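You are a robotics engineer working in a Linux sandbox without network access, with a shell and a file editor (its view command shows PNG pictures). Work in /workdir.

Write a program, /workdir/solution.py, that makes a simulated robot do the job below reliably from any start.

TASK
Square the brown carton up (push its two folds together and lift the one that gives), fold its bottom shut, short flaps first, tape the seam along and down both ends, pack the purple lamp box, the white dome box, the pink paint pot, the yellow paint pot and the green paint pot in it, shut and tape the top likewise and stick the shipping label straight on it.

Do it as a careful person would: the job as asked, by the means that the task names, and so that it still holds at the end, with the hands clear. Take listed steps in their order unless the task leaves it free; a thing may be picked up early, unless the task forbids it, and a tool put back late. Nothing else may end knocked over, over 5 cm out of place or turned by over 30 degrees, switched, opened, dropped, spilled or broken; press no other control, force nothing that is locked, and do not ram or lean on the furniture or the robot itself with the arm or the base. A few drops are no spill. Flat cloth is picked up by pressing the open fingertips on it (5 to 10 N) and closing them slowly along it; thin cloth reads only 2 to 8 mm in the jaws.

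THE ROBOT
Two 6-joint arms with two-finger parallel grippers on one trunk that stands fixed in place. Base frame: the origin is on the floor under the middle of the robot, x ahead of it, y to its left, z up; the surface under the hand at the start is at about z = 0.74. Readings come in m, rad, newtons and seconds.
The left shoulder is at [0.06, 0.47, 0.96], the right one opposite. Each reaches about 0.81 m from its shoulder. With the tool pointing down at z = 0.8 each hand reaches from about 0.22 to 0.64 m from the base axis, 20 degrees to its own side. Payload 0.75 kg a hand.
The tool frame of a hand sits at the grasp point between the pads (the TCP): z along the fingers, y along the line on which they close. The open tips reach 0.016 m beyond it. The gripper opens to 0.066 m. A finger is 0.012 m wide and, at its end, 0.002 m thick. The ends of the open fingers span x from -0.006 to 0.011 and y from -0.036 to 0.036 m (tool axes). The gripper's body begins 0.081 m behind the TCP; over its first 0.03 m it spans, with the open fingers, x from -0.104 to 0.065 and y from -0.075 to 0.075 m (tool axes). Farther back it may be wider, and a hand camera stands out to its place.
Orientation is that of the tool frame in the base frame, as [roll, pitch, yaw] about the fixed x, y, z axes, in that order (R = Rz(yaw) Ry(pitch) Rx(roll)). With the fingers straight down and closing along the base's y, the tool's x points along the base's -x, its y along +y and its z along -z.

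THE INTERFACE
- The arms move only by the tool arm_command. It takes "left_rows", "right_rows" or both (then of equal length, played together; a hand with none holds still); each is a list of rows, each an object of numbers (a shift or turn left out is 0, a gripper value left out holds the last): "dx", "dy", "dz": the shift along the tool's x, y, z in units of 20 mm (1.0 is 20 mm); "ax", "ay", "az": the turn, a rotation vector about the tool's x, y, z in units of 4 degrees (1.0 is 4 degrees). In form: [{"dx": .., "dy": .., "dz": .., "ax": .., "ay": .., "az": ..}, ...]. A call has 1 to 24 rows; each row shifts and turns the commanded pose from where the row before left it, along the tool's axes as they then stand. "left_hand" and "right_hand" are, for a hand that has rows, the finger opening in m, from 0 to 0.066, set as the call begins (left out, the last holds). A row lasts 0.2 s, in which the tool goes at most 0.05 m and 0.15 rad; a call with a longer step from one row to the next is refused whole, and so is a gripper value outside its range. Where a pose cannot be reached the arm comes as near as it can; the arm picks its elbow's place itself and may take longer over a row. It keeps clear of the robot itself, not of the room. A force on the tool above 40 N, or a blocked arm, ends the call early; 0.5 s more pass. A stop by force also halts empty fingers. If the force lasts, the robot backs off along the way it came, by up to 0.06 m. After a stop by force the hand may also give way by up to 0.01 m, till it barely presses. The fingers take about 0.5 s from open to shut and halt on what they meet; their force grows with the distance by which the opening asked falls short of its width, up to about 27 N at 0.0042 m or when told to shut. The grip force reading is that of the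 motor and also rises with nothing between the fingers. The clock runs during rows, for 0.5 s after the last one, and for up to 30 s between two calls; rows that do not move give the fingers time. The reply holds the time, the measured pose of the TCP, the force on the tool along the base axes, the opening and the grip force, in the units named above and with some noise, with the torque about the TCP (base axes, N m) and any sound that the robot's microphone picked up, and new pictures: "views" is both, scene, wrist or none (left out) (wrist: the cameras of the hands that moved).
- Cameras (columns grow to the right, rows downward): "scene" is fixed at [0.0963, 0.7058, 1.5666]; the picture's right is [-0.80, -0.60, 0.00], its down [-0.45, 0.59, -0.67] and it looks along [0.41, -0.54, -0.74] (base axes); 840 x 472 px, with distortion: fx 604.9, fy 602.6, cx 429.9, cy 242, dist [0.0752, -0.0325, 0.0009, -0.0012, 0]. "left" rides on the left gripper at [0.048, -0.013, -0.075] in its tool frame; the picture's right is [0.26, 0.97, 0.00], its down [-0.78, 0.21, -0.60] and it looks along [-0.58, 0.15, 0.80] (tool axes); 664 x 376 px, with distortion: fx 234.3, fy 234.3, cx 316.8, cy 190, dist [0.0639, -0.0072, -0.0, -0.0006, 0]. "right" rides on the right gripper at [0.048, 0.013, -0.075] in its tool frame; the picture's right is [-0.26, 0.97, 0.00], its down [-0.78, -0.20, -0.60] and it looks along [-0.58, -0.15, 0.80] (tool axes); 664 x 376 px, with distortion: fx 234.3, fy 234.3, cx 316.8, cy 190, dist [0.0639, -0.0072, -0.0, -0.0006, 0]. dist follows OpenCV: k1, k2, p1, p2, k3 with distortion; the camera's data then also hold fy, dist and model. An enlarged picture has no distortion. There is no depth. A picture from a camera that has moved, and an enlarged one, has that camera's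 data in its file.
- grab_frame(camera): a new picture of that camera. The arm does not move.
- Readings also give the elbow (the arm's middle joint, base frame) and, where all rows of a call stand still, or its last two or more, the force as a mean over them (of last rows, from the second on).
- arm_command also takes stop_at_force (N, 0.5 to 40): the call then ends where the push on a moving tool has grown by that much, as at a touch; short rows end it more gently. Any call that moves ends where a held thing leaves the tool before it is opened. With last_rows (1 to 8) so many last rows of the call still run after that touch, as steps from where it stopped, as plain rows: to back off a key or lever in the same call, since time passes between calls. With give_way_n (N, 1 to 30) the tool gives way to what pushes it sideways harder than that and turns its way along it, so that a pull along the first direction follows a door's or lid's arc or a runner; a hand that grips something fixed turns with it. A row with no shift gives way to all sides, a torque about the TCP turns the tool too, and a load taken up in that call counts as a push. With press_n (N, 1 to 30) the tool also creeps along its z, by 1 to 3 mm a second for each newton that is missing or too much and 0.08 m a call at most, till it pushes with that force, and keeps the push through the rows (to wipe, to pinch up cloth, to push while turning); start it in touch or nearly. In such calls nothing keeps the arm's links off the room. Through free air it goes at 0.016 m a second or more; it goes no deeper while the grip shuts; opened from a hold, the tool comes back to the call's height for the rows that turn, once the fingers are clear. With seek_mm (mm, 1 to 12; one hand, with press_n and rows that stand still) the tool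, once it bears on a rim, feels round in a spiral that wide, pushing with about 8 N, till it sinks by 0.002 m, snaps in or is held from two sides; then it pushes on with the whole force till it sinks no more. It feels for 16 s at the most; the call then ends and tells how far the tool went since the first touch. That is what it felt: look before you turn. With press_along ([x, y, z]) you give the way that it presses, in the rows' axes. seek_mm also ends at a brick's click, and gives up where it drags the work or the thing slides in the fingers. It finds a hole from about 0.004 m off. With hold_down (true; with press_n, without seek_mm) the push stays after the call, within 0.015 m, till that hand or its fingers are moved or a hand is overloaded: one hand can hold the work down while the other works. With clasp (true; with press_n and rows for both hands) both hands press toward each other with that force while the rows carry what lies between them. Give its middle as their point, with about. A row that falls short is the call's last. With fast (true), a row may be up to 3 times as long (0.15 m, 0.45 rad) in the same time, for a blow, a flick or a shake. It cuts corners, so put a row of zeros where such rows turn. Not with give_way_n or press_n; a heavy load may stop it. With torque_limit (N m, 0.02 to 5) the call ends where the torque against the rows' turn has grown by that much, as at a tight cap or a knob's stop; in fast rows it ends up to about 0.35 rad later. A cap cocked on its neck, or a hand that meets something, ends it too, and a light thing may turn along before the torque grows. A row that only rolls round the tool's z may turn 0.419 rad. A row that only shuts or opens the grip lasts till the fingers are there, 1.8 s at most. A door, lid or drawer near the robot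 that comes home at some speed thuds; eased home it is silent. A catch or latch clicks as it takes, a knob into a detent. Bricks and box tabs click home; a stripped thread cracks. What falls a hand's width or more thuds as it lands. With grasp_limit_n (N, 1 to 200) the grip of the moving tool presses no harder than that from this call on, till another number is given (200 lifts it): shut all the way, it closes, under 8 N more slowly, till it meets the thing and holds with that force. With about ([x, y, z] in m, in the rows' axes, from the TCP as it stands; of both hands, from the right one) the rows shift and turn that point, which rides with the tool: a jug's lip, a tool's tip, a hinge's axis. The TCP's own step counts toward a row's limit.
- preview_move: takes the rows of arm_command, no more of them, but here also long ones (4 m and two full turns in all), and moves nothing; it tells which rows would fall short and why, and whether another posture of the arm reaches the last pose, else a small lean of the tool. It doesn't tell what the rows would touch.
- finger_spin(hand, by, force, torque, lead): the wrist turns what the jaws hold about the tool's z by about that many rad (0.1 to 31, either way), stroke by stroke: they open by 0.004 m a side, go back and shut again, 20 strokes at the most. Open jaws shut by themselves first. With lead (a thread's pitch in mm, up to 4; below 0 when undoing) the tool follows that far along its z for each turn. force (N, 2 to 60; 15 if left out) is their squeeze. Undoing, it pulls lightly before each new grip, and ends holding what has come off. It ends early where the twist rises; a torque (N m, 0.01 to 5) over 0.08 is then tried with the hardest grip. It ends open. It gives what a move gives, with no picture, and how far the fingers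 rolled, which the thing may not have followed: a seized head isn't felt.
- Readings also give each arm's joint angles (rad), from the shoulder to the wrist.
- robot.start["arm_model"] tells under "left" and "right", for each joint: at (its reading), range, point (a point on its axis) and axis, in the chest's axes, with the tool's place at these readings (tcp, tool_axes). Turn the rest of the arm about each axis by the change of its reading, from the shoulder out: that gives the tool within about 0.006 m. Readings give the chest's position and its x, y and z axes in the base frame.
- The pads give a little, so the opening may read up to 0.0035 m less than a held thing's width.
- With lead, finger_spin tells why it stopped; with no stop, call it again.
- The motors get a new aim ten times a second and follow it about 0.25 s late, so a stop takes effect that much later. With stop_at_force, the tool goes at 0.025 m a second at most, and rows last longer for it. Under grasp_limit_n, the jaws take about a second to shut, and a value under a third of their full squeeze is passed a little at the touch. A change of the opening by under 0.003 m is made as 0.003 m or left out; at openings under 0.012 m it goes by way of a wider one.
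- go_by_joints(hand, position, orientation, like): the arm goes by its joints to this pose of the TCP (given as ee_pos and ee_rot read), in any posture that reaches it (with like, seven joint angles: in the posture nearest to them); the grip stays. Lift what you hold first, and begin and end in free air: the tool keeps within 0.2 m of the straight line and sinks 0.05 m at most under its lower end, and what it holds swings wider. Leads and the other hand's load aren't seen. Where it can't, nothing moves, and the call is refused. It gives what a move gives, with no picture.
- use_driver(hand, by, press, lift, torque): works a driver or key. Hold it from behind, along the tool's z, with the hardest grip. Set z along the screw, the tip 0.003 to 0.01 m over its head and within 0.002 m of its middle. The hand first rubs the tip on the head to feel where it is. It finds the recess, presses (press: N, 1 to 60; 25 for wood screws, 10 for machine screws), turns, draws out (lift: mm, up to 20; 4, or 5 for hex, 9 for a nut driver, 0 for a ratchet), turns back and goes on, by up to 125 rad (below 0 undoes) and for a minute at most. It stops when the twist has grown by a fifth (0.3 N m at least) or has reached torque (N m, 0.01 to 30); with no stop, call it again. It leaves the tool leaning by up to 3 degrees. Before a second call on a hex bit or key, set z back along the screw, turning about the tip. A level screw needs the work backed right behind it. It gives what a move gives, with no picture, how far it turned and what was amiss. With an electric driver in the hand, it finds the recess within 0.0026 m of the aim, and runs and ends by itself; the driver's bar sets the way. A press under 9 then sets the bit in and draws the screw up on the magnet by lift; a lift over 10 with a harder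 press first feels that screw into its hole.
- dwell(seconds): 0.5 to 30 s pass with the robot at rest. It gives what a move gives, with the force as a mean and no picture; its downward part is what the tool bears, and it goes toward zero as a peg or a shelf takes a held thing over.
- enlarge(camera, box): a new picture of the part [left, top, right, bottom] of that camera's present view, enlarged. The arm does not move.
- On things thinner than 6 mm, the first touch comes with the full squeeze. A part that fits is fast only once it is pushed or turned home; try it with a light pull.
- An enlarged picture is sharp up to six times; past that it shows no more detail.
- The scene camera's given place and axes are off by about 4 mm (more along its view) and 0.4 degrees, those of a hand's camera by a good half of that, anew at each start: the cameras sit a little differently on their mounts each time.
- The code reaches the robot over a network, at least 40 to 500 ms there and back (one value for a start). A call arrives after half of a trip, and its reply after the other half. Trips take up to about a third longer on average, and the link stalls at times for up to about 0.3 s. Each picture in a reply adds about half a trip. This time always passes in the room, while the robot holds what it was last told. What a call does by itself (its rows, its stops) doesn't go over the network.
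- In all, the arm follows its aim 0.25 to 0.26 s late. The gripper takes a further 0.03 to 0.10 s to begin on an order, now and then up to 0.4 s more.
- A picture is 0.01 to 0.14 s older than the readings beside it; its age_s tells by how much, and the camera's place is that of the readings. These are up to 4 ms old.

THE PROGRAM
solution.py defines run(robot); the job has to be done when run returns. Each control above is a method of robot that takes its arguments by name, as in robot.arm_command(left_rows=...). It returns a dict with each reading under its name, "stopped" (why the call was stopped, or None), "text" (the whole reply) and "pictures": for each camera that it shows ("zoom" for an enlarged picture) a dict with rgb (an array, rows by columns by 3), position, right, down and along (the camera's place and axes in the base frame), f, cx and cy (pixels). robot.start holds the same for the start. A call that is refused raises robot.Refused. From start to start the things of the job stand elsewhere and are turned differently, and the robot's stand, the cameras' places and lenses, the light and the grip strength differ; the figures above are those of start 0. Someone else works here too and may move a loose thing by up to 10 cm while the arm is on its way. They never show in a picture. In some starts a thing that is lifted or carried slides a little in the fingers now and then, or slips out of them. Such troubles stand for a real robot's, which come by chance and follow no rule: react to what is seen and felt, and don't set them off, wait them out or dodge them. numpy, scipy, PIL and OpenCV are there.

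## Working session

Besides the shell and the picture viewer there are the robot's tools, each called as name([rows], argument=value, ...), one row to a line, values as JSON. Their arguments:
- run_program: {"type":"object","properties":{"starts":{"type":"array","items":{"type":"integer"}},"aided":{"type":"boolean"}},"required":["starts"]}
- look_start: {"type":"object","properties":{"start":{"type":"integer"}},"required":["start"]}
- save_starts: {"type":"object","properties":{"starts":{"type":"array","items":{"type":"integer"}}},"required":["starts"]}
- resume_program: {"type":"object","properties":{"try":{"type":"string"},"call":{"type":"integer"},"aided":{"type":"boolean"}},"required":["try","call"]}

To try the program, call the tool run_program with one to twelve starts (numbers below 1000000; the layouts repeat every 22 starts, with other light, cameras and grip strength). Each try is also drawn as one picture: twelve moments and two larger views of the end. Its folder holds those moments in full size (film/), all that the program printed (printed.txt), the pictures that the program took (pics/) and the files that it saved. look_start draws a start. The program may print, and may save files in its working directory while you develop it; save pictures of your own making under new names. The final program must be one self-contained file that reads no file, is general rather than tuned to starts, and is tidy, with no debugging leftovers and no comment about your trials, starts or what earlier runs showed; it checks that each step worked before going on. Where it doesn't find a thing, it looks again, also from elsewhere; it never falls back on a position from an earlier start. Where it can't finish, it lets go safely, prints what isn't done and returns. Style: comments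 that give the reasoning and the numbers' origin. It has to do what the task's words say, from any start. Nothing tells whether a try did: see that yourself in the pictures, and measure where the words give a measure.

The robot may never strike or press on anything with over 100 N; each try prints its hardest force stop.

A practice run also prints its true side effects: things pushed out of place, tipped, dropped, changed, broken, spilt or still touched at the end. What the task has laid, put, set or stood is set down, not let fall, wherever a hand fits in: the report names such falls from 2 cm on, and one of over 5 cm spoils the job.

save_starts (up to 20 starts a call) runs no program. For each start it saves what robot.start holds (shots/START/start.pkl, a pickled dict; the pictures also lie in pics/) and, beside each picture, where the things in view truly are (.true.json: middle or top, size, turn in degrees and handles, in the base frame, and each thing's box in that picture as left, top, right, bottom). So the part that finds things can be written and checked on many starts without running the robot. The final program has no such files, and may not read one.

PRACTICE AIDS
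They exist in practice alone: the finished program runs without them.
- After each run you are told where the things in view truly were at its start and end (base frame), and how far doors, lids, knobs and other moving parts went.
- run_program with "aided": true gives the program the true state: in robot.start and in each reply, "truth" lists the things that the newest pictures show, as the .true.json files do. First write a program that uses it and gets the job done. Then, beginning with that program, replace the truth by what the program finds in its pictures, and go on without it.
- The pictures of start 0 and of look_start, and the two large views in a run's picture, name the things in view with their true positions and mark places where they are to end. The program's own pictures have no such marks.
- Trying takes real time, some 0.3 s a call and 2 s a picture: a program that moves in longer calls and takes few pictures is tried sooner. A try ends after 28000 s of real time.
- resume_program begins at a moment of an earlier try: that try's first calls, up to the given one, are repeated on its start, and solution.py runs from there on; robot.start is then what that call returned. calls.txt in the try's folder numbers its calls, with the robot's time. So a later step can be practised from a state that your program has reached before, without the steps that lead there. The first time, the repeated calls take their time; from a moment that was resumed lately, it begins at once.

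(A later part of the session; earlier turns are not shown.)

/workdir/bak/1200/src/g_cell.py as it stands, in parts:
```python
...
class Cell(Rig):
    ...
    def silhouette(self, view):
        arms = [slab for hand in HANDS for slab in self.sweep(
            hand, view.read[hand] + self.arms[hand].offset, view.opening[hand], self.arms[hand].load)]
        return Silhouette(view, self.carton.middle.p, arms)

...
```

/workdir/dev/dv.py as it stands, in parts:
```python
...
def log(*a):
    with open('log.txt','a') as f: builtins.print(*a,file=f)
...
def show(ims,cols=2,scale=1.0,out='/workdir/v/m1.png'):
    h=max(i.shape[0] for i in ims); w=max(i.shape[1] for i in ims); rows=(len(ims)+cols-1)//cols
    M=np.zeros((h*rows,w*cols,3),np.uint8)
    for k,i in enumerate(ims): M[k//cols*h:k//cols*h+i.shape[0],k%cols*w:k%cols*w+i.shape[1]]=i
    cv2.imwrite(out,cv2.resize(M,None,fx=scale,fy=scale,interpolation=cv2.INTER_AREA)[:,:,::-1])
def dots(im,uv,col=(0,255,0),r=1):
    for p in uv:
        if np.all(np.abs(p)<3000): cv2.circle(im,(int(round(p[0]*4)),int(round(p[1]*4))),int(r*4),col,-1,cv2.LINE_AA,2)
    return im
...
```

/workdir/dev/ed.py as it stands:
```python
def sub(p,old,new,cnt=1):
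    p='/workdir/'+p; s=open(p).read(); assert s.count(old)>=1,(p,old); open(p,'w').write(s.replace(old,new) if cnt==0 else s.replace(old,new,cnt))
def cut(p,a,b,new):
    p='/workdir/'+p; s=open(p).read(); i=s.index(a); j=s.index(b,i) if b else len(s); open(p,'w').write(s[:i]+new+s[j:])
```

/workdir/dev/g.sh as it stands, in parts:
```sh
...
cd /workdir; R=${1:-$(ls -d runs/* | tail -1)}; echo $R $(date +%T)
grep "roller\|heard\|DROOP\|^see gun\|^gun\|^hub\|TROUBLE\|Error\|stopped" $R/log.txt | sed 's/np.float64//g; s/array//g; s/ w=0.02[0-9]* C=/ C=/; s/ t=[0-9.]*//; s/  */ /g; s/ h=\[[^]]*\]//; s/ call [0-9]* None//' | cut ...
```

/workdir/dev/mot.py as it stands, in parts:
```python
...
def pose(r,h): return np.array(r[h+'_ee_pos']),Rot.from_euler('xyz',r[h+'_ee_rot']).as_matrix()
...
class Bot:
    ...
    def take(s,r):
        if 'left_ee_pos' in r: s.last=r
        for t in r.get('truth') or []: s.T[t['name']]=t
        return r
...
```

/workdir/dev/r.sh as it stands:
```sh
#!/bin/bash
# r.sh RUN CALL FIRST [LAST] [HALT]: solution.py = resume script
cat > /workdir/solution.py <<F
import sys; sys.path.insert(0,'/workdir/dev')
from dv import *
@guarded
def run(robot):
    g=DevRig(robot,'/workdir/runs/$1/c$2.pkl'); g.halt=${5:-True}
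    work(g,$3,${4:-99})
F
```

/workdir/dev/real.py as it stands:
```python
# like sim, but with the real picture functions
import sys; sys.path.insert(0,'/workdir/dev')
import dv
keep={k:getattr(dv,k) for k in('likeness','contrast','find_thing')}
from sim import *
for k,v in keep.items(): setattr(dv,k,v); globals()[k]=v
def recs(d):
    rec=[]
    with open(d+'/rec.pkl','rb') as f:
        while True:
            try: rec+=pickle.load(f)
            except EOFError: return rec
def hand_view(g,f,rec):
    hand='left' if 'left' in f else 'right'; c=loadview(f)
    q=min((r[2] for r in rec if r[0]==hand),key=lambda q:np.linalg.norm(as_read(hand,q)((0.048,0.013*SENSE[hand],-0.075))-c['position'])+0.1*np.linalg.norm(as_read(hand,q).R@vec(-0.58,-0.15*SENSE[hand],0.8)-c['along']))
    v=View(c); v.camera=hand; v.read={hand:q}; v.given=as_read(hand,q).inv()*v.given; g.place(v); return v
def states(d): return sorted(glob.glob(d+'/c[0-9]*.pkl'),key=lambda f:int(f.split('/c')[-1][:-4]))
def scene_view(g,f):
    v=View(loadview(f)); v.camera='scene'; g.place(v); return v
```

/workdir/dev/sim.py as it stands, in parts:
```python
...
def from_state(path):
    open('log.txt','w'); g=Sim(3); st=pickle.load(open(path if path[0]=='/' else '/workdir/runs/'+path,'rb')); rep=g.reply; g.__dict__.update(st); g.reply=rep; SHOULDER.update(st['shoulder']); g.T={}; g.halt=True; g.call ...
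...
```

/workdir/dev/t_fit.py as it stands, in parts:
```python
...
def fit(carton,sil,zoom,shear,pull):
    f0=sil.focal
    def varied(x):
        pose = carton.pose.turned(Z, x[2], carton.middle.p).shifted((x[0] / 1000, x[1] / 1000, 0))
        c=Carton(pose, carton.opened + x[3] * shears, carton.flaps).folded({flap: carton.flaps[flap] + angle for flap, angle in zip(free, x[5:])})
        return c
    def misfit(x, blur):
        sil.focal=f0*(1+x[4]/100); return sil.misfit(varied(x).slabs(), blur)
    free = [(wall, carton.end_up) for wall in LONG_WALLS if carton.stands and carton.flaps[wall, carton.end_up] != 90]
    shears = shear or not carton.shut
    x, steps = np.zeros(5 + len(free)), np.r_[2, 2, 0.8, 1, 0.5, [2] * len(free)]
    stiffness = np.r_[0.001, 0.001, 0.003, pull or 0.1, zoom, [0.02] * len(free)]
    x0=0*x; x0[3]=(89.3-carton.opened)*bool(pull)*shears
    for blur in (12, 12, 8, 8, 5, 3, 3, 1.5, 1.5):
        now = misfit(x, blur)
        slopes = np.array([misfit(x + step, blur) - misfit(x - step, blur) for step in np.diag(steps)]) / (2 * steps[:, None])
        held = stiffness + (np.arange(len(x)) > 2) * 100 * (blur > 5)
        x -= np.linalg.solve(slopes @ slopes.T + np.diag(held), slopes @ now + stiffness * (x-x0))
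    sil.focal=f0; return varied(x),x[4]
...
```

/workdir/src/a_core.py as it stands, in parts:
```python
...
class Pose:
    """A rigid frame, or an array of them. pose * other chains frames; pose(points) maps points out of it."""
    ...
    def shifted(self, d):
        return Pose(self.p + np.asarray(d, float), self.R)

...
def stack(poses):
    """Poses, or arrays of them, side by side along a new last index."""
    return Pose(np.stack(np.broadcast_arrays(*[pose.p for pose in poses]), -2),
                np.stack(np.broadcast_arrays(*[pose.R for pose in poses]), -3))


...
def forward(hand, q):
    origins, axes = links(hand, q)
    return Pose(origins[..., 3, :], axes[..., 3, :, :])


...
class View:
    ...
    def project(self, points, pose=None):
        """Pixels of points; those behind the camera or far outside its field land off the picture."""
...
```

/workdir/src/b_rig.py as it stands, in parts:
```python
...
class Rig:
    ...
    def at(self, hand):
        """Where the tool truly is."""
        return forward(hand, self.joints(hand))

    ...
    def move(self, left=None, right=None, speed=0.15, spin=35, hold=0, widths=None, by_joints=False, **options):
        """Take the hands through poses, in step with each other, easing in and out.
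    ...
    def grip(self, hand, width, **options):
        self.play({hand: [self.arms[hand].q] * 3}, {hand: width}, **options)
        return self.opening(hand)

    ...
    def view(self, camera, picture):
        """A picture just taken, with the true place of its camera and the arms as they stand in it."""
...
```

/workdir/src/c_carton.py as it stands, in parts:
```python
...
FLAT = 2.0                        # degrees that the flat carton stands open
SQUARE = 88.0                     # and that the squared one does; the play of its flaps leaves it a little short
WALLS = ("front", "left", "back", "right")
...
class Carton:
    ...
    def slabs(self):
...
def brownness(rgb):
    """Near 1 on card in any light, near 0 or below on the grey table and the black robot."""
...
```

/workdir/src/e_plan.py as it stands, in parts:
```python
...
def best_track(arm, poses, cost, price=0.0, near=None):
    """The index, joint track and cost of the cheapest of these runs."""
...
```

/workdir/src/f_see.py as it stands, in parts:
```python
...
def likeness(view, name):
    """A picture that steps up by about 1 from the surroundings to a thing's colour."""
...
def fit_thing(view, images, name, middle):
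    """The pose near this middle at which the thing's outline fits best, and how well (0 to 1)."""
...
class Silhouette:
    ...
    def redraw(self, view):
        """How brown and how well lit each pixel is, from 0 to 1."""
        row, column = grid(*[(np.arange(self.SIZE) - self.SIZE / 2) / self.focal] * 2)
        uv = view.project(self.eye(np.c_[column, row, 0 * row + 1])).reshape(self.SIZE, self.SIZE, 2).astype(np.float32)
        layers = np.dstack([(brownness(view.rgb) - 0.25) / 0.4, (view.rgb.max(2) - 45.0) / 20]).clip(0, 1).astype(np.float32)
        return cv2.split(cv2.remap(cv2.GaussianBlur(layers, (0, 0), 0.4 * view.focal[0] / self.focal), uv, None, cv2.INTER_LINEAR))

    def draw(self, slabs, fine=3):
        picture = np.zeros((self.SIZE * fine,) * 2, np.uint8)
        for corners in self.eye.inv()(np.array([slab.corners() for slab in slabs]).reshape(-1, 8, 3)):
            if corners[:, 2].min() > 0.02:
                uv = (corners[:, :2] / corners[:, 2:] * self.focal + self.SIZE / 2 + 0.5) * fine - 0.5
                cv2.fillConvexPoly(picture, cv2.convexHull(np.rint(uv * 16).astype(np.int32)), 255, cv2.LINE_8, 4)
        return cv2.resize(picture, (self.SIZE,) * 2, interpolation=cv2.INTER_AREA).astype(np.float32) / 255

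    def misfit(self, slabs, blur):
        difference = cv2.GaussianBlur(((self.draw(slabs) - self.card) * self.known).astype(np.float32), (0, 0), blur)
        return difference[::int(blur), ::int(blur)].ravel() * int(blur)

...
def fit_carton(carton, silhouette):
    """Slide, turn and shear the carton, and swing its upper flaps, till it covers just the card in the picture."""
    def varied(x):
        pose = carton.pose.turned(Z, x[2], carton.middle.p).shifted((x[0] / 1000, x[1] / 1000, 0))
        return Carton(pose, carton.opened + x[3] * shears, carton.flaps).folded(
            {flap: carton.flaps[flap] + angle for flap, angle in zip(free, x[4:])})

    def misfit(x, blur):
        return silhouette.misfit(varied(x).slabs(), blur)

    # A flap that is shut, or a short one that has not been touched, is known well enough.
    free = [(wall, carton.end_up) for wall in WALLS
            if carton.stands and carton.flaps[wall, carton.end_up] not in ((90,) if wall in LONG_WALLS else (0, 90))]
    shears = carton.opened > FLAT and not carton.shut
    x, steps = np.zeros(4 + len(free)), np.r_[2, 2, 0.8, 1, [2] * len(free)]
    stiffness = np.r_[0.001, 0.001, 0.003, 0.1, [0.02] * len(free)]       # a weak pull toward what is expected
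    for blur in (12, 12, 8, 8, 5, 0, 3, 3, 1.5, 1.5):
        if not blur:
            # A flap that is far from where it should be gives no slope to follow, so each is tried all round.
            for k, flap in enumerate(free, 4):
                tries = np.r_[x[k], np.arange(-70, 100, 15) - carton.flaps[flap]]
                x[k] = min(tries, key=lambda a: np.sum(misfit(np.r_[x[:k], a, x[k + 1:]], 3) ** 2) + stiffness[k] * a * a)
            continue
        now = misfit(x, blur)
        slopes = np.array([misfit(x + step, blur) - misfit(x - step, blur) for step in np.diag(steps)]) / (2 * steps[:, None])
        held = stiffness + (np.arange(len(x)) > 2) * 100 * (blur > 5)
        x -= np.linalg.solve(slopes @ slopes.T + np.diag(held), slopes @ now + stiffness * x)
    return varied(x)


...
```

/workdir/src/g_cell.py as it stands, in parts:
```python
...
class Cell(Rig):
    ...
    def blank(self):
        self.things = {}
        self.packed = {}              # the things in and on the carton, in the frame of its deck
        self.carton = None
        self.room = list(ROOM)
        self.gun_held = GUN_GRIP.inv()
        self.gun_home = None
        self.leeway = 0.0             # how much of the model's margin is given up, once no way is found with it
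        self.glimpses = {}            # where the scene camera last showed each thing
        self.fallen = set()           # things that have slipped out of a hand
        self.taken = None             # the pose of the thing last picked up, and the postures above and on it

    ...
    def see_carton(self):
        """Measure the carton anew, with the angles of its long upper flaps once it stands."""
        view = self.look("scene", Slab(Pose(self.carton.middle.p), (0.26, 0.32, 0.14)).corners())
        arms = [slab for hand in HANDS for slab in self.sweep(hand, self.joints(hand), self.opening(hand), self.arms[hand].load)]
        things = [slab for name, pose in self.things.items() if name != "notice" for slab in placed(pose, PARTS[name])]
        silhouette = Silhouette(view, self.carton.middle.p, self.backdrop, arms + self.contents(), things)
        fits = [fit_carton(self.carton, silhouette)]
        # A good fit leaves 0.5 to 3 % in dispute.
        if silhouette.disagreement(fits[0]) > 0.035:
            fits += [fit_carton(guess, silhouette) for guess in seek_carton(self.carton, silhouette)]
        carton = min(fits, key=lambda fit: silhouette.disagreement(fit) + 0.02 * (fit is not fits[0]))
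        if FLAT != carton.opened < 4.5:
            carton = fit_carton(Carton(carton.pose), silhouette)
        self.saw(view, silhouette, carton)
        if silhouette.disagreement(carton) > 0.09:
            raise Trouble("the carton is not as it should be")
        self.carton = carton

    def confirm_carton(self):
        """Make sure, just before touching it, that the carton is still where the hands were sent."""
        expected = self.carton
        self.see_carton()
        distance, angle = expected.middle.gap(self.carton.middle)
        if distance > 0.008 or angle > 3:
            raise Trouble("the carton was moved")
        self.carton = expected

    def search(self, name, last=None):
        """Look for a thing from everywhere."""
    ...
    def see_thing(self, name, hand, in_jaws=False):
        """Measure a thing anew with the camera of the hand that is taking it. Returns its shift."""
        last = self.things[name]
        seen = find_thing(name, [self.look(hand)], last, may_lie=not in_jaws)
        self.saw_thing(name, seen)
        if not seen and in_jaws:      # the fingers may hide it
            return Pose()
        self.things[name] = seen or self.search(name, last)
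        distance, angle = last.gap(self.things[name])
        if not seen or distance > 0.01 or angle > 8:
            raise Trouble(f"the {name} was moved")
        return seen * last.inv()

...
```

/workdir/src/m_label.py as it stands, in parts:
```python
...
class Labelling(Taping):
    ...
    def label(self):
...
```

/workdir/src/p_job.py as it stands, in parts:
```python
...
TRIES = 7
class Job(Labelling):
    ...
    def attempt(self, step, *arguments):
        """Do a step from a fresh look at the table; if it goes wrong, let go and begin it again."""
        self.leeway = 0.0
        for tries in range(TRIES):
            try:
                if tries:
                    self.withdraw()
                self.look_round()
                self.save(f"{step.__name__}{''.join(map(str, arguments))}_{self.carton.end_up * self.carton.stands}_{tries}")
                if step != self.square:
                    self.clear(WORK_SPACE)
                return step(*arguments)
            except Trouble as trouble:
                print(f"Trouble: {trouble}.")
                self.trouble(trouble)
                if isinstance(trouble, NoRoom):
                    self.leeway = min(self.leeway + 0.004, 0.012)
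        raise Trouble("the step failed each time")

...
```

```bash
cd /workdir && python - <<'E'
import sys; sys.path.insert(0,'dev')
from ed import *
sub('src/f_see.py','(brownness(view.rgb) - 0.25) / 0.4, (view.rgb.max(2) - 45.0) / 20]','(brownness(view.rgb) - 0.2) / 0.3, view.rgb.max(2) / 20 - 1]')
sub('src/f_see.py','def draw(self, slabs, fine=3):','def draw(self, slabs, scale=1.0, fine=3):')
sub('src/f_see.py','corners[:, 2:] * self.focal + self.SIZE','corners[:, 2:] * self.focal * scale + self.SIZE')
sub('src/f_see.py','''    def misfit(self, slabs, blur):
        difference = cv2.GaussianBlur(((self.draw(slabs) - ''','''    def misfit(self, slabs, scale, blur):
        difference = cv2.GaussianBlur(((self.draw(slabs, scale) - ''')
sub('src/f_see.py','zip(free, x[4:])','zip(free, x[5:])')
sub('src/f_see.py','''        return silhouette.misfit(varied(x).slabs(), blur)
''','''        # The camera's distance may be 2 % off, so the drawing's scale is left free too.
        return silhouette.misfit(varied(x).slabs(), 1 + x[4] / 100, blur)
''')
sub('src/f_see.py','np.zeros(4 + len(free)), np.r_[2, 2, 0.8, 1, [2]','np.zeros(5 + len(free)), np.r_[2, 2, 0.8, 1, 0.5, [2]')
sub('src/f_see.py','0.003, 0.1, [0.02] * len(free)]       #','0.003, 0.1, 2, [0.02] * len(free)]    #')
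sub('src/f_see.py','enumerate(free, 4)','enumerate(free, 5)')
sub('src/c_carton.py','SQUARE = 88.0 ','SQUARE = 89.0 ')
E
awk '/^=== 17/,0' runs/095_start25/log.txt | grep "SAW l\|ROUND\|TROUBLE" | sed 's/np.float64//g' | cut -c1-150;  awk '/^=== 17/,0' runs/095_start28/log.txt | grep "SAW l\|ROUND\|TROUBLE" | sed 's/np.float64//g' | cut -c1-150; cat src/m_label.py | sed -n 1,60p; python - <<'E'
import sys; sys.path.insert(0,'/workdir/dev')
from dv import *
d='/workdir/runs/095_start23/'
show([cv2.imread(sorted(glob.glob(d+'film/*'))[-1])[:,:,::-1]],1)
E
```

```text
   SAW label 567 None err None
TROUBLE 572 the label was moved label:37 see_thing:251
   SAW label 579 None err None
TROUBLE 584 the label was moved label:37 see_thing:251
   SAW label 591 None err None
TROUBLE 596 the label was moved label:37 see_thing:251
   SAW label 603 [-0.2 -0.4  0. ] err (array([-0.3,  0.1,  0. ]), (1.6))
   SAW label 530 None err None
TROUBLE 536 the label was moved label:37 see_thing:251
   SAW label 544 [0.8 0.5 0. ] err (array([ 0.1, -0.5,  0. ]), (0.2))


# ---------------------------------------------------------------- the label

class Labelling(Taping):

    def plan_label(self):
        """The left hand's grip on the label's free end, and its tracks to take the label and to lay it."""
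        label, deck, found = self.things["label"], self.carton.deck, []
        on_feeder = self.gaps("left", self.obstacles("left", ["label"], other_arm=False), 0.03, tips=2)
        on_carton = self.gaps("left", self.obstacles("left", ["label"], other_arm=False), 0.002, tips=3)
        for tilt, skew, roll in zip(*grid([25, 32, 40], [-30, -15, 0, 15, 30], [0, 180])):
            R = turn(Z, skew) @ turn(X, -tilt) @ axes_zy(Y, Z) @ turn(Z, roll)
            grip = tip_at(vec(0, -0.057 + 0.017, 0), R)
            take = (label * grip)[None]
            x, y = grid([0.0, 0.02], [-0.043, 0.043])
            lay = deck * Pose(np.c_[x, y, 0 * x + 0.009], turn(Z, 90)) * grip
            try:
                _, pick, one = best_track(self.left, stack([take.shifted(-0.04 * label.R[:, 1]), take, take.shifted(Z * 0.06)]),
                                          lambda q, k: crowding(on_feeder(q), 0.001, 0.01))
                i, put, two = best_track(self.left, stack([lay.shifted(Z * 0.1), lay]), lambda q, k: crowding(on_carton(q), 0.0, 0.004),
                                         50 * x, near=pick[0])
                found.append((one + two + (skew / 20) ** 2 + (tilt - 25) / 10, grip, pick, put, lay[i]))
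                log("  label", tilt, skew, roll, round(one, 2), round(two, 2), x[i], y[i])
            except Trouble:
                pass
        if not found:
            raise NoRoom("the label cannot be reached")
        return min(found, key=lambda f: f[0])[1:]

    def label(self):
        if "label" not in self.things:
            self.things["label"] = self.search("label", self.things["feeder"])
        grip, pick, put, lay = self.plan_label()
        deck, goal = self.carton.deck, lay * grip.inv()
        self.go("left", pick[0], 0.03)
        shift = self.see_thing("label", "left")
        ready, take = (shift * forward("left", q) for q in pick[:2])
        for pose in (ready, take):
            self.move(left=pose, speed=0.05)
            self.settle("left")
        self.grip("left", 0.0)
        self.held("left", "label", "gripped")
        inward = self.things.pop("label").R[:, 1]
        self.move(left=take.shifted(0.02 * Z - 0.01 * inward), speed=0.03)
        self.move(left=take.shifted(0.09 * Z - 0.03 * inward), speed=0.05)
        self.held("left", "label", "lifted")
        self.left.load = [block((-38, 38), (-40, 57), (-60, 0), grip.inv())]
        self.go("left", put[0])
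        self.left.load = []
        self.held("left", "label", "over")
        # The label is too thin to be felt, but it can be seen to have left its feeder.
        feeder = self.things["feeder"]
        seen = find_thing("label", [self.look("scene", Slab(feeder, (0.08, 0.09, 0.02)).corners())], feeder)
        if seen and seen.gap(feeder)[0] < 0.03:
            self.things["label"] = seen
            raise Trouble("the label is still on its feeder")
        self.save("over")
        # It hangs down by about 45 degrees: its far end touches first, and the rest is swung down about that end.
        arc = [lay.shifted(deck.R @ vec(0.097 * (np.cos(a) - 1), 0, 0.097 * np.sin(a) - 0.009 * a)) for a in np.radians([55, 46, 35, 25, 15, 7, 0])]
```

View /workdir/v/m1.png

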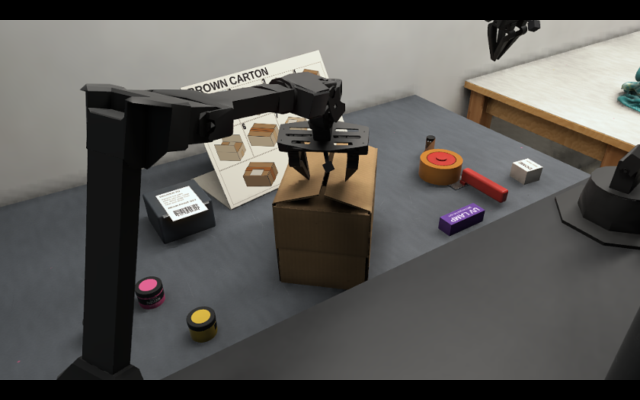

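```bash
cd /workdir/dev; cat > t_x.py <<'E'
from real import *
ims=[]
for run,k in (('095_start25',4),('095_start28',2)):
    d='/workdir/runs/'+run; rec=recs(d); g=from_state([f for f in states(d)][-3]); last=g.things['feeder']
    for f in sorted(glob.glob(d+'/pics/*left.png'))[-k-2:]:
        v=hand_view(g,f,rec)
        if np.linalg.norm(v.pose.p-last.p)>0.25: continue
        im=likeness(v,'label'); fit,p=fit_thing(v,[im],'label',last.p); print(run,f[-12:],round(fit,2),np.round((p.p-last.p)*1000),np.round(v.pose.p-last.p,3))
        ims.append(dots(v.rgb.copy(),v.project(last(OUTLINES['label'][:,:3]))))
show([ims[0],ims[3],ims[4],ims[5]] if len(ims)>5 else ims,2)
E
python t_x.py
```

```text
095_start25 623_left.png 0.48 [-0.  0.  0.] [-0.139 -0.067  0.057]
095_start25 635_left.png 0.46 [0. 0. 0.] [-0.14  -0.068  0.056]
095_start25 648_left.png 0.45 [ 8. -5.  0.] [-0.139 -0.069  0.055]
095_start25 660_left.png 0.51 [ 0. -1.  0.] [-0.14  -0.07   0.058]
095_start28 585_left.png 0.41 [1. 1. 0.] [-0.135 -0.089  0.059]
095_start28 599_left.png 0.51 [10.  1.  0.] [-0.134 -0.089  0.06 ]
```

View /workdir/v/m1.png

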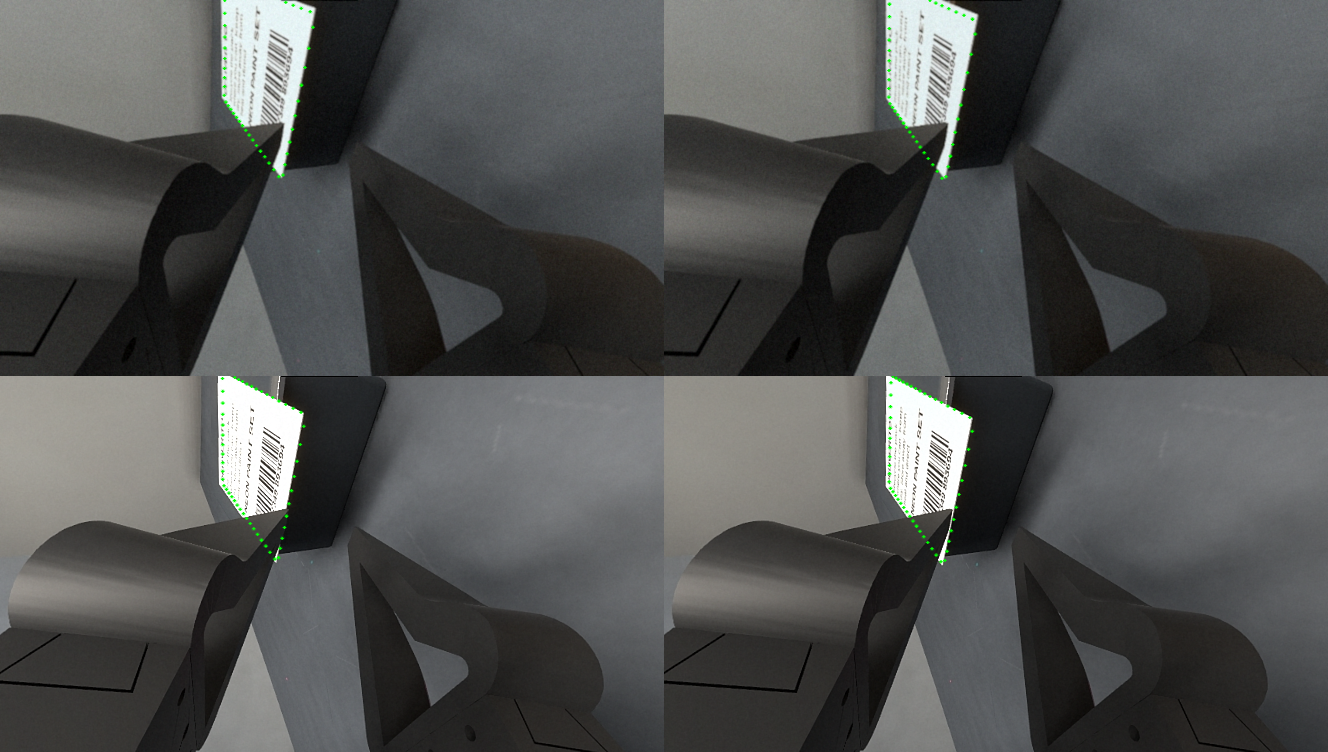

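```bash
cd /workdir && grep -h "^pressed" runs/095*/log.txt | tr -d '[]' | awk '{print $NF}' | sort -n | tr '\n' ' '; python - <<'E'
import sys; sys.path.insert(0,'dev')
from ed import *
sub('src/m_label.py','''                _, pick, one = best_track(self.left, stack([take.shifted(-0.04 * label.R[:, 1]), take, take.shifted(Z * 0.06)]),
''','''                _, pick, one = best_track(self.left, stack([ready.shifted(Z * 0.05), ready, take, take.shifted(Z * 0.06)]),
''')
sub('src/m_label.py','''            take = (label * grip)[None]
''','''            take = (label * grip)[None]
            ready = take.shifted(-0.04 * label.R[:, 1])
''')
sub('src/m_label.py','for q in pick[:2])','for q in pick[1:3])')
sub('src/g_cell.py','''        if not seen and in_jaws:      # the fingers may hide it
            return Pose()
        self.things[name] = seen or self.search(name, last)
        distance, angle = last.gap(self.things[name])
''','''        if not seen and (in_jaws or name == self.overlooked):       # the fingers may hide it
            self.overlooked = None
            return Pose()
        self.things[name] = seen or self.search(name, last)
        distance, angle = last.gap(self.things[name])
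        self.overlooked = name if not seen and distance < 0.01 else None
''')
sub('src/g_cell.py','''        self.fallen = set() ''','''        self.overlooked = None        # a thing that a hand's camera missed, though it was where it should be
        self.tries = 0                # how often the present step has failed
        self.fallen = set() ''')
sub('src/g_cell.py','''        if distance > 0.008 or angle > 3:
''','''        # A difference that comes again and again is one between the views, with and without the arms in them.
        if distance > 0.008 + 0.002 * self.tries or angle > 3 + self.tries:
''')
sub('src/p_job.py','''        for tries in range(TRIES):
            try:
                if tries:''','''        for self.tries in range(TRIES):
            try:
                if self.tries:''')
sub('src/p_job.py','_{tries}")','_{self.tries}")')
sub('src/j_turn.py','''        self.carton = carton
        log("pressed", hand, np.round((self.at(hand).p - forward(hand, on).p) * 1000, 1))
''','''        self.carton = carton
        log("pressed", hand, np.round((self.at(hand).p - forward(hand, on).p) * 1000, 1))
        if opening and self.at(hand).p[2] > forward(hand, on).p[2] + 0.008:
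            # The flaps draw together as they sink, so fingertips that have caught on them have to follow.
            self.grip(hand, opening - 0.016)
            self.move(**{hand: self.arms[hand].q}, hold=1)
            log("pressed", hand, np.round((self.at(hand).p - forward(hand, on).p) * 1000, 1))
''')
E
sed -n '/def pressing/,/^    def [a-z]*(self, [a-z]*):$/p' src/b_rig.py | head -14; sed -n '/    def grip/,/^$/p' src/b_rig.py; dev/r.sh 095_start23 232 4 5 False
```

```text
-4.9 -4.2 -4.1 -3.6 -3.6 -3.5 -3.5 -3.4 -2.8 -2.7 -2.4 -2.3 -2.3 -2.2 -2.2 -2.1 -2.1 -2.1 -1.9 -1.9 -1.8 -1.8 -1.6 -1.6 -1.6 -1.5 -1.5 -1.5 -1.5 -1.4 -1.4 -1.3 -1.2 -1.1 -1.1 -1. -1. -1. -1. -0.9 -0.8 -0.8 -0.8 -0.8 -0.8 -0.8 -0.7 -0.7 -0.7 -0.7 -0.7 -0.6 -0.6 -0.6 -0.6 -0.6 -0.5 -0.5 -0.5 -0.4 -0.3 -0.3 -0.2 -0.2 -0.2 -0.2 -0.2 -0.2 -0.2 -0.1 -0.1 -0.1 -0. -0. -0. -0. -0. 0. 0. 0.1 0.2 0.2 0.2 0.3 0.4 0.5 0.5 0.5 0.5 0.6 0.6 0.7 0.7 0.9 0.9 1.8 15.6 15.6 16.1 16.2 16.3 16.5     def pressing(self, q, force, point=TIP):
        """The angles to aim at so that, held at q by what it touches, the tool exerts this force."""
        return q + GIVE * force_torque(self.hand, q, force, point)

    def command(self, q):
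    def grip(self, hand, width, **options):
        self.play({hand: [self.arms[hand].q] * 3}, {hand: width}, **options)
        return self.opening(hand)
```

resume_program(try="095_start23", call=232, aided=true)

```text
start 23: the program ran to its end; ended at 796 s after 83 calls; force stops 1, the hardest at 41 N; side effects: none; picture: runs/096_start23/film.png
truly, at the start (base frame, m): brown carton middle [0.446, 0.067, 0.742], turned -75.0 degrees; purple lamp box middle [0.281, -0.249, 0.756], turned 82.0 degrees; brown carton inside top [0.403, 0.056, 0.828], turned -75.0 degrees; white dome box middle [0.345, -0.593, 0.76], turned -7.0 degrees; pink paint pot middle [0.437, 0.356, 0.76], turned -90.0 degrees; yellow paint pot middle [0.314, 0.264, 0.76], turned 47.0 degrees; green paint pot middle [0.404, 0.449, 0.76], turned 35.0 degrees; shipping label middle [0.615, 0.227, 0.815], turned -89.0 degrees; brown carton back bottom flap middle [0.4, -0.121, 0.752], turned to 0.0 degrees (shut 90.0, open 0.0); brown carton right bottom flap middle [0.413, -0.154, 0.745], turned to -0.0 degrees (shut 90.0, open 0.0); brown carton back wall middle [0.491, -0.097, 0.752], turned to 178.0 degrees (shut 90.0, open 0.0); brown carton front bottom flap middle [0.355, 0.043, 0.742], turned to 0.0 degrees (shut 90.0, open 0.0); brown carton left bottom flap middle [0.35, 0.077, 0.749], turned to 0.0 degrees (shut 90.0, open 0.0); brown carton left wall middle [0.437, 0.101, 0.749], turned to 2.0 degrees (shut 90.0, open 0.0); brown carton back top flap middle [0.581, -0.072, 0.752], turned to 0.0 degrees (shut 90.0, open 0.0); brown carton front top flap middle [0.536, 0.092, 0.742], turned to 0.0 degrees (shut 90.0, open 0.0)
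truly, at the end (base frame, m): brown carton middle [0.303, 0.054, 0.876], turned -7.0 degrees; purple lamp box middle [0.288, -0.304, 0.756], turned 90.0 degrees; brown carton inside top [0.314, 0.14, 0.921], turned -7.0 degrees; white dome box middle [0.345, -0.593, 0.76], turned -7.0 degrees; pink paint pot middle [0.437, 0.356, 0.76], turned -90.0 degrees; yellow paint pot middle [0.31, 0.304, 0.76], turned 52.0 degrees; green paint pot middle [0.404, 0.449, 0.76], turned 35.0 degrees; shipping label middle [0.615, 0.227, 0.815], turned -89.0 degrees; brown carton back bottom flap middle [0.323, 0.192, 0.953], turned to 53.2 degrees (shut 90.0, open 0.0); brown carton back wall middle [0.327, 0.226, 0.876], turned to 90.9 degrees (shut 90.0, open 0.0); brown carton right bottom flap middle [0.393, 0.131, 0.921], turned to 92.4 degrees (shut 90.0, open 0.0); red tape gun middle [0.448, -0.43, 0.769], turned 6.0 degrees; brown carton left bottom flap middle [0.237, 0.149, 0.921], turned to 92.6 degrees (shut 90.0, open 0.0); brown carton front bottom flap middle [0.308, 0.088, 0.953], turned to 53.2 degrees (shut 90.0, open 0.0); brown carton back top flap middle [0.327, 0.225, 0.783], turned to 1.0 degrees (shut 90.0, open 0.0); brown carton right wall middle [0.436, 0.125, 0.876], turned to 89.1 degrees (shut 90.0, open 0.0)
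truly, parts that move: brown carton back bottom flap turns from 90 (shut) to 0 (open) degrees: 0 at the start, -3.8 to 90.4 on the way, 53.2 at the end; brown carton right bottom flap turns from 90 (shut) to 0 (open) degrees: -0 at the start, -0 to 152.8 on the way, 92.4 at the end; brown carton back wall turns from 90 (shut) to 0 (open) degrees: 178 at the start, 45 to 178 on the way, 90.9 at the end; brown carton front bottom flap turns from 90 (shut) to 0 (open) degrees: 0 at the start, -3.6 to 90.4 on the way, 53.2 at the end; brown carton left bottom flap turns from 90 (shut) to 0 (open) degrees: 0 at the start, 0 to 152.9 on the way, 92.6 at the end; brown carton left wall turns from 90 (shut) to 0 (open) degrees: 2 at the start, 2 to 135 on the way, 87.7 at the end; brown carton back top flap turns from 90 (shut) to 0 (open) degrees: 0 at the start, -2.7 to 2.1 on the way, 1 at the end; brown carton front top flap turns from 90 (shut) to 0 (open) degrees: 0 at the start, 0 to 3.9 on the way, 1 at the end
Trouble: the gun was moved.
Trouble: a move was stopped (stopped in row 6 (right hand): the arm was blocked; the commanded pose is now the measured one).
Trouble: the carton is not as it should be.
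Trouble: the carton is not as it should be.
Trouble: the carton is not as it should be.
Trouble: the carton is not as it should be.
Trouble: the carton is not as it should be.
EXC dv.Trouble: the step failed each time
```

```bash
cd /workdir && grep "^pressed\|TROUBLE\|DROOP\|DONE\|SAW n" runs/096_start23/log.txt | sed 's/np.float64//g' | cut -c1-170
```

```text
   SAW n=233 d=0.019 moved=3 mid=[ 0.397 -0.018  0.876] open=88.5 f-1=53 b-1=54 | err=[ 5.2 -1.1 -0.2] [-0.   0.   0.8] true open=89 54 54
   SAW n=237 d=0.017 moved=0 mid=[ 0.396 -0.017  0.876] open=88.5 f-1=53 b-1=54 | err=[ 5.  -0.9 -0.2] [-0.1 -0.   0.7] true open=89 54 54
pressed left [ 1.6 -3.  16.4]
pressed left [ 0.5 -2.8 13.1]
TROUBLE 245 the gun was moved tape:231 lay_strip:198 take_gun:99 see_thing:256
   SAW n=253 d=0.021 moved=3 mid=[ 0.395 -0.015  0.876] open=88.1 f-1=53 b-1=54 | err=[ 5.  -1.3 -0.2] [-0.  -0.   0.7] true open=88 54 54
   SAW n=257 d=0.019 moved=0 mid=[ 0.395 -0.016  0.876] open=87.7 f-1=53 b-1=54 | err=[ 5.2 -1.4 -0.2] [-0.1 -0.   0.7] true open=88 54 54
pressed left [ 0.5 -3.5 14.6]
pressed left [ 0.5 -3.5 12.4]
   DROOP gripped n=270/270 t=660.0 2.2 yaw 11.1 c=[-4. -1. -2.] h=[-97. -20.   2.] tilt=2 w=0.0228 ff=32.9 model=[0. 0. 0.]
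   DROOP seen n=276/276 t=676.4 4.8 yaw 10.3 c=[4. 1. 3.] h=[-89. -16.  11.] tilt=92 w=0.0216 ff=32.7 model=[0. 5. 0.]
pressed left [ 4.9 -1.2 12.2]
TROUBLE 295 a move was stopped (stopped in row 6 (right hand): the arm was blocked; the commanded pose is now the measured one) tape:231 lay_strip:216 run_tape:155 roll:4
   DROOP seen n=300/300 t=744.7 25.9 yaw 12.4 c=[ 16.  -0. -18.] h=[-69. -19.  23.] tilt=109 w=0.0216 ff=32.9 model=[ 1.1  4.9 24.8]
   DROOP down n=304/304 t=760.5 7.2 yaw 10.3 c=[13. -1. -6.] h=[-80. -18.   6.] tilt=5 w=0.0218 ff=33.5 model=[0. 5. 0.]
   SAW n=311 d=0.132 moved=130 mid=[0.361 0.101 0.829] open=90.8  | err=[ 49.2 -40.8 -47.2] [ 89.1 -12.5  -1.4] true open=89 
TROUBLE 311 the carton is not as it should be look_round:263 see_carton:216
   SAW n=312 d=0.132 moved=130 mid=[0.361 0.101 0.829] open=90.9  | err=[ 49.4 -40.7 -47.2] [ 89.1 -12.4  -1.4] true open=89 
TROUBLE 312 the carton is not as it should be look_round:263 see_carton:216
   SAW n=313 d=0.130 moved=129 mid=[0.362 0.1   0.829] open=91.2  | err=[ 49.7 -41.1 -47.2] [ 89.1 -12.5  -1.5] true open=89 
TROUBLE 313 the carton is not as it should be look_round:263 see_carton:216
   SAW n=314 d=0.128 moved=129 mid=[0.361 0.1   0.829] open=91.6  | err=[ 49.3 -41.1 -47.2] [ 89.1 -12.4  -1.4] true open=89 
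TROUBLE 314 the carton is not as it should be look_round:263 see_carton:216
   SAW n=315 d=0.131 moved=129 mid=[0.361 0.1   0.829] open=91.2  | err=[ 49.5 -41.  -47.2] [ 89.1 -12.5  -1.5] true open=89 
TROUBLE 315 the carton is not as it should be look_round:263 see_carton:216
```

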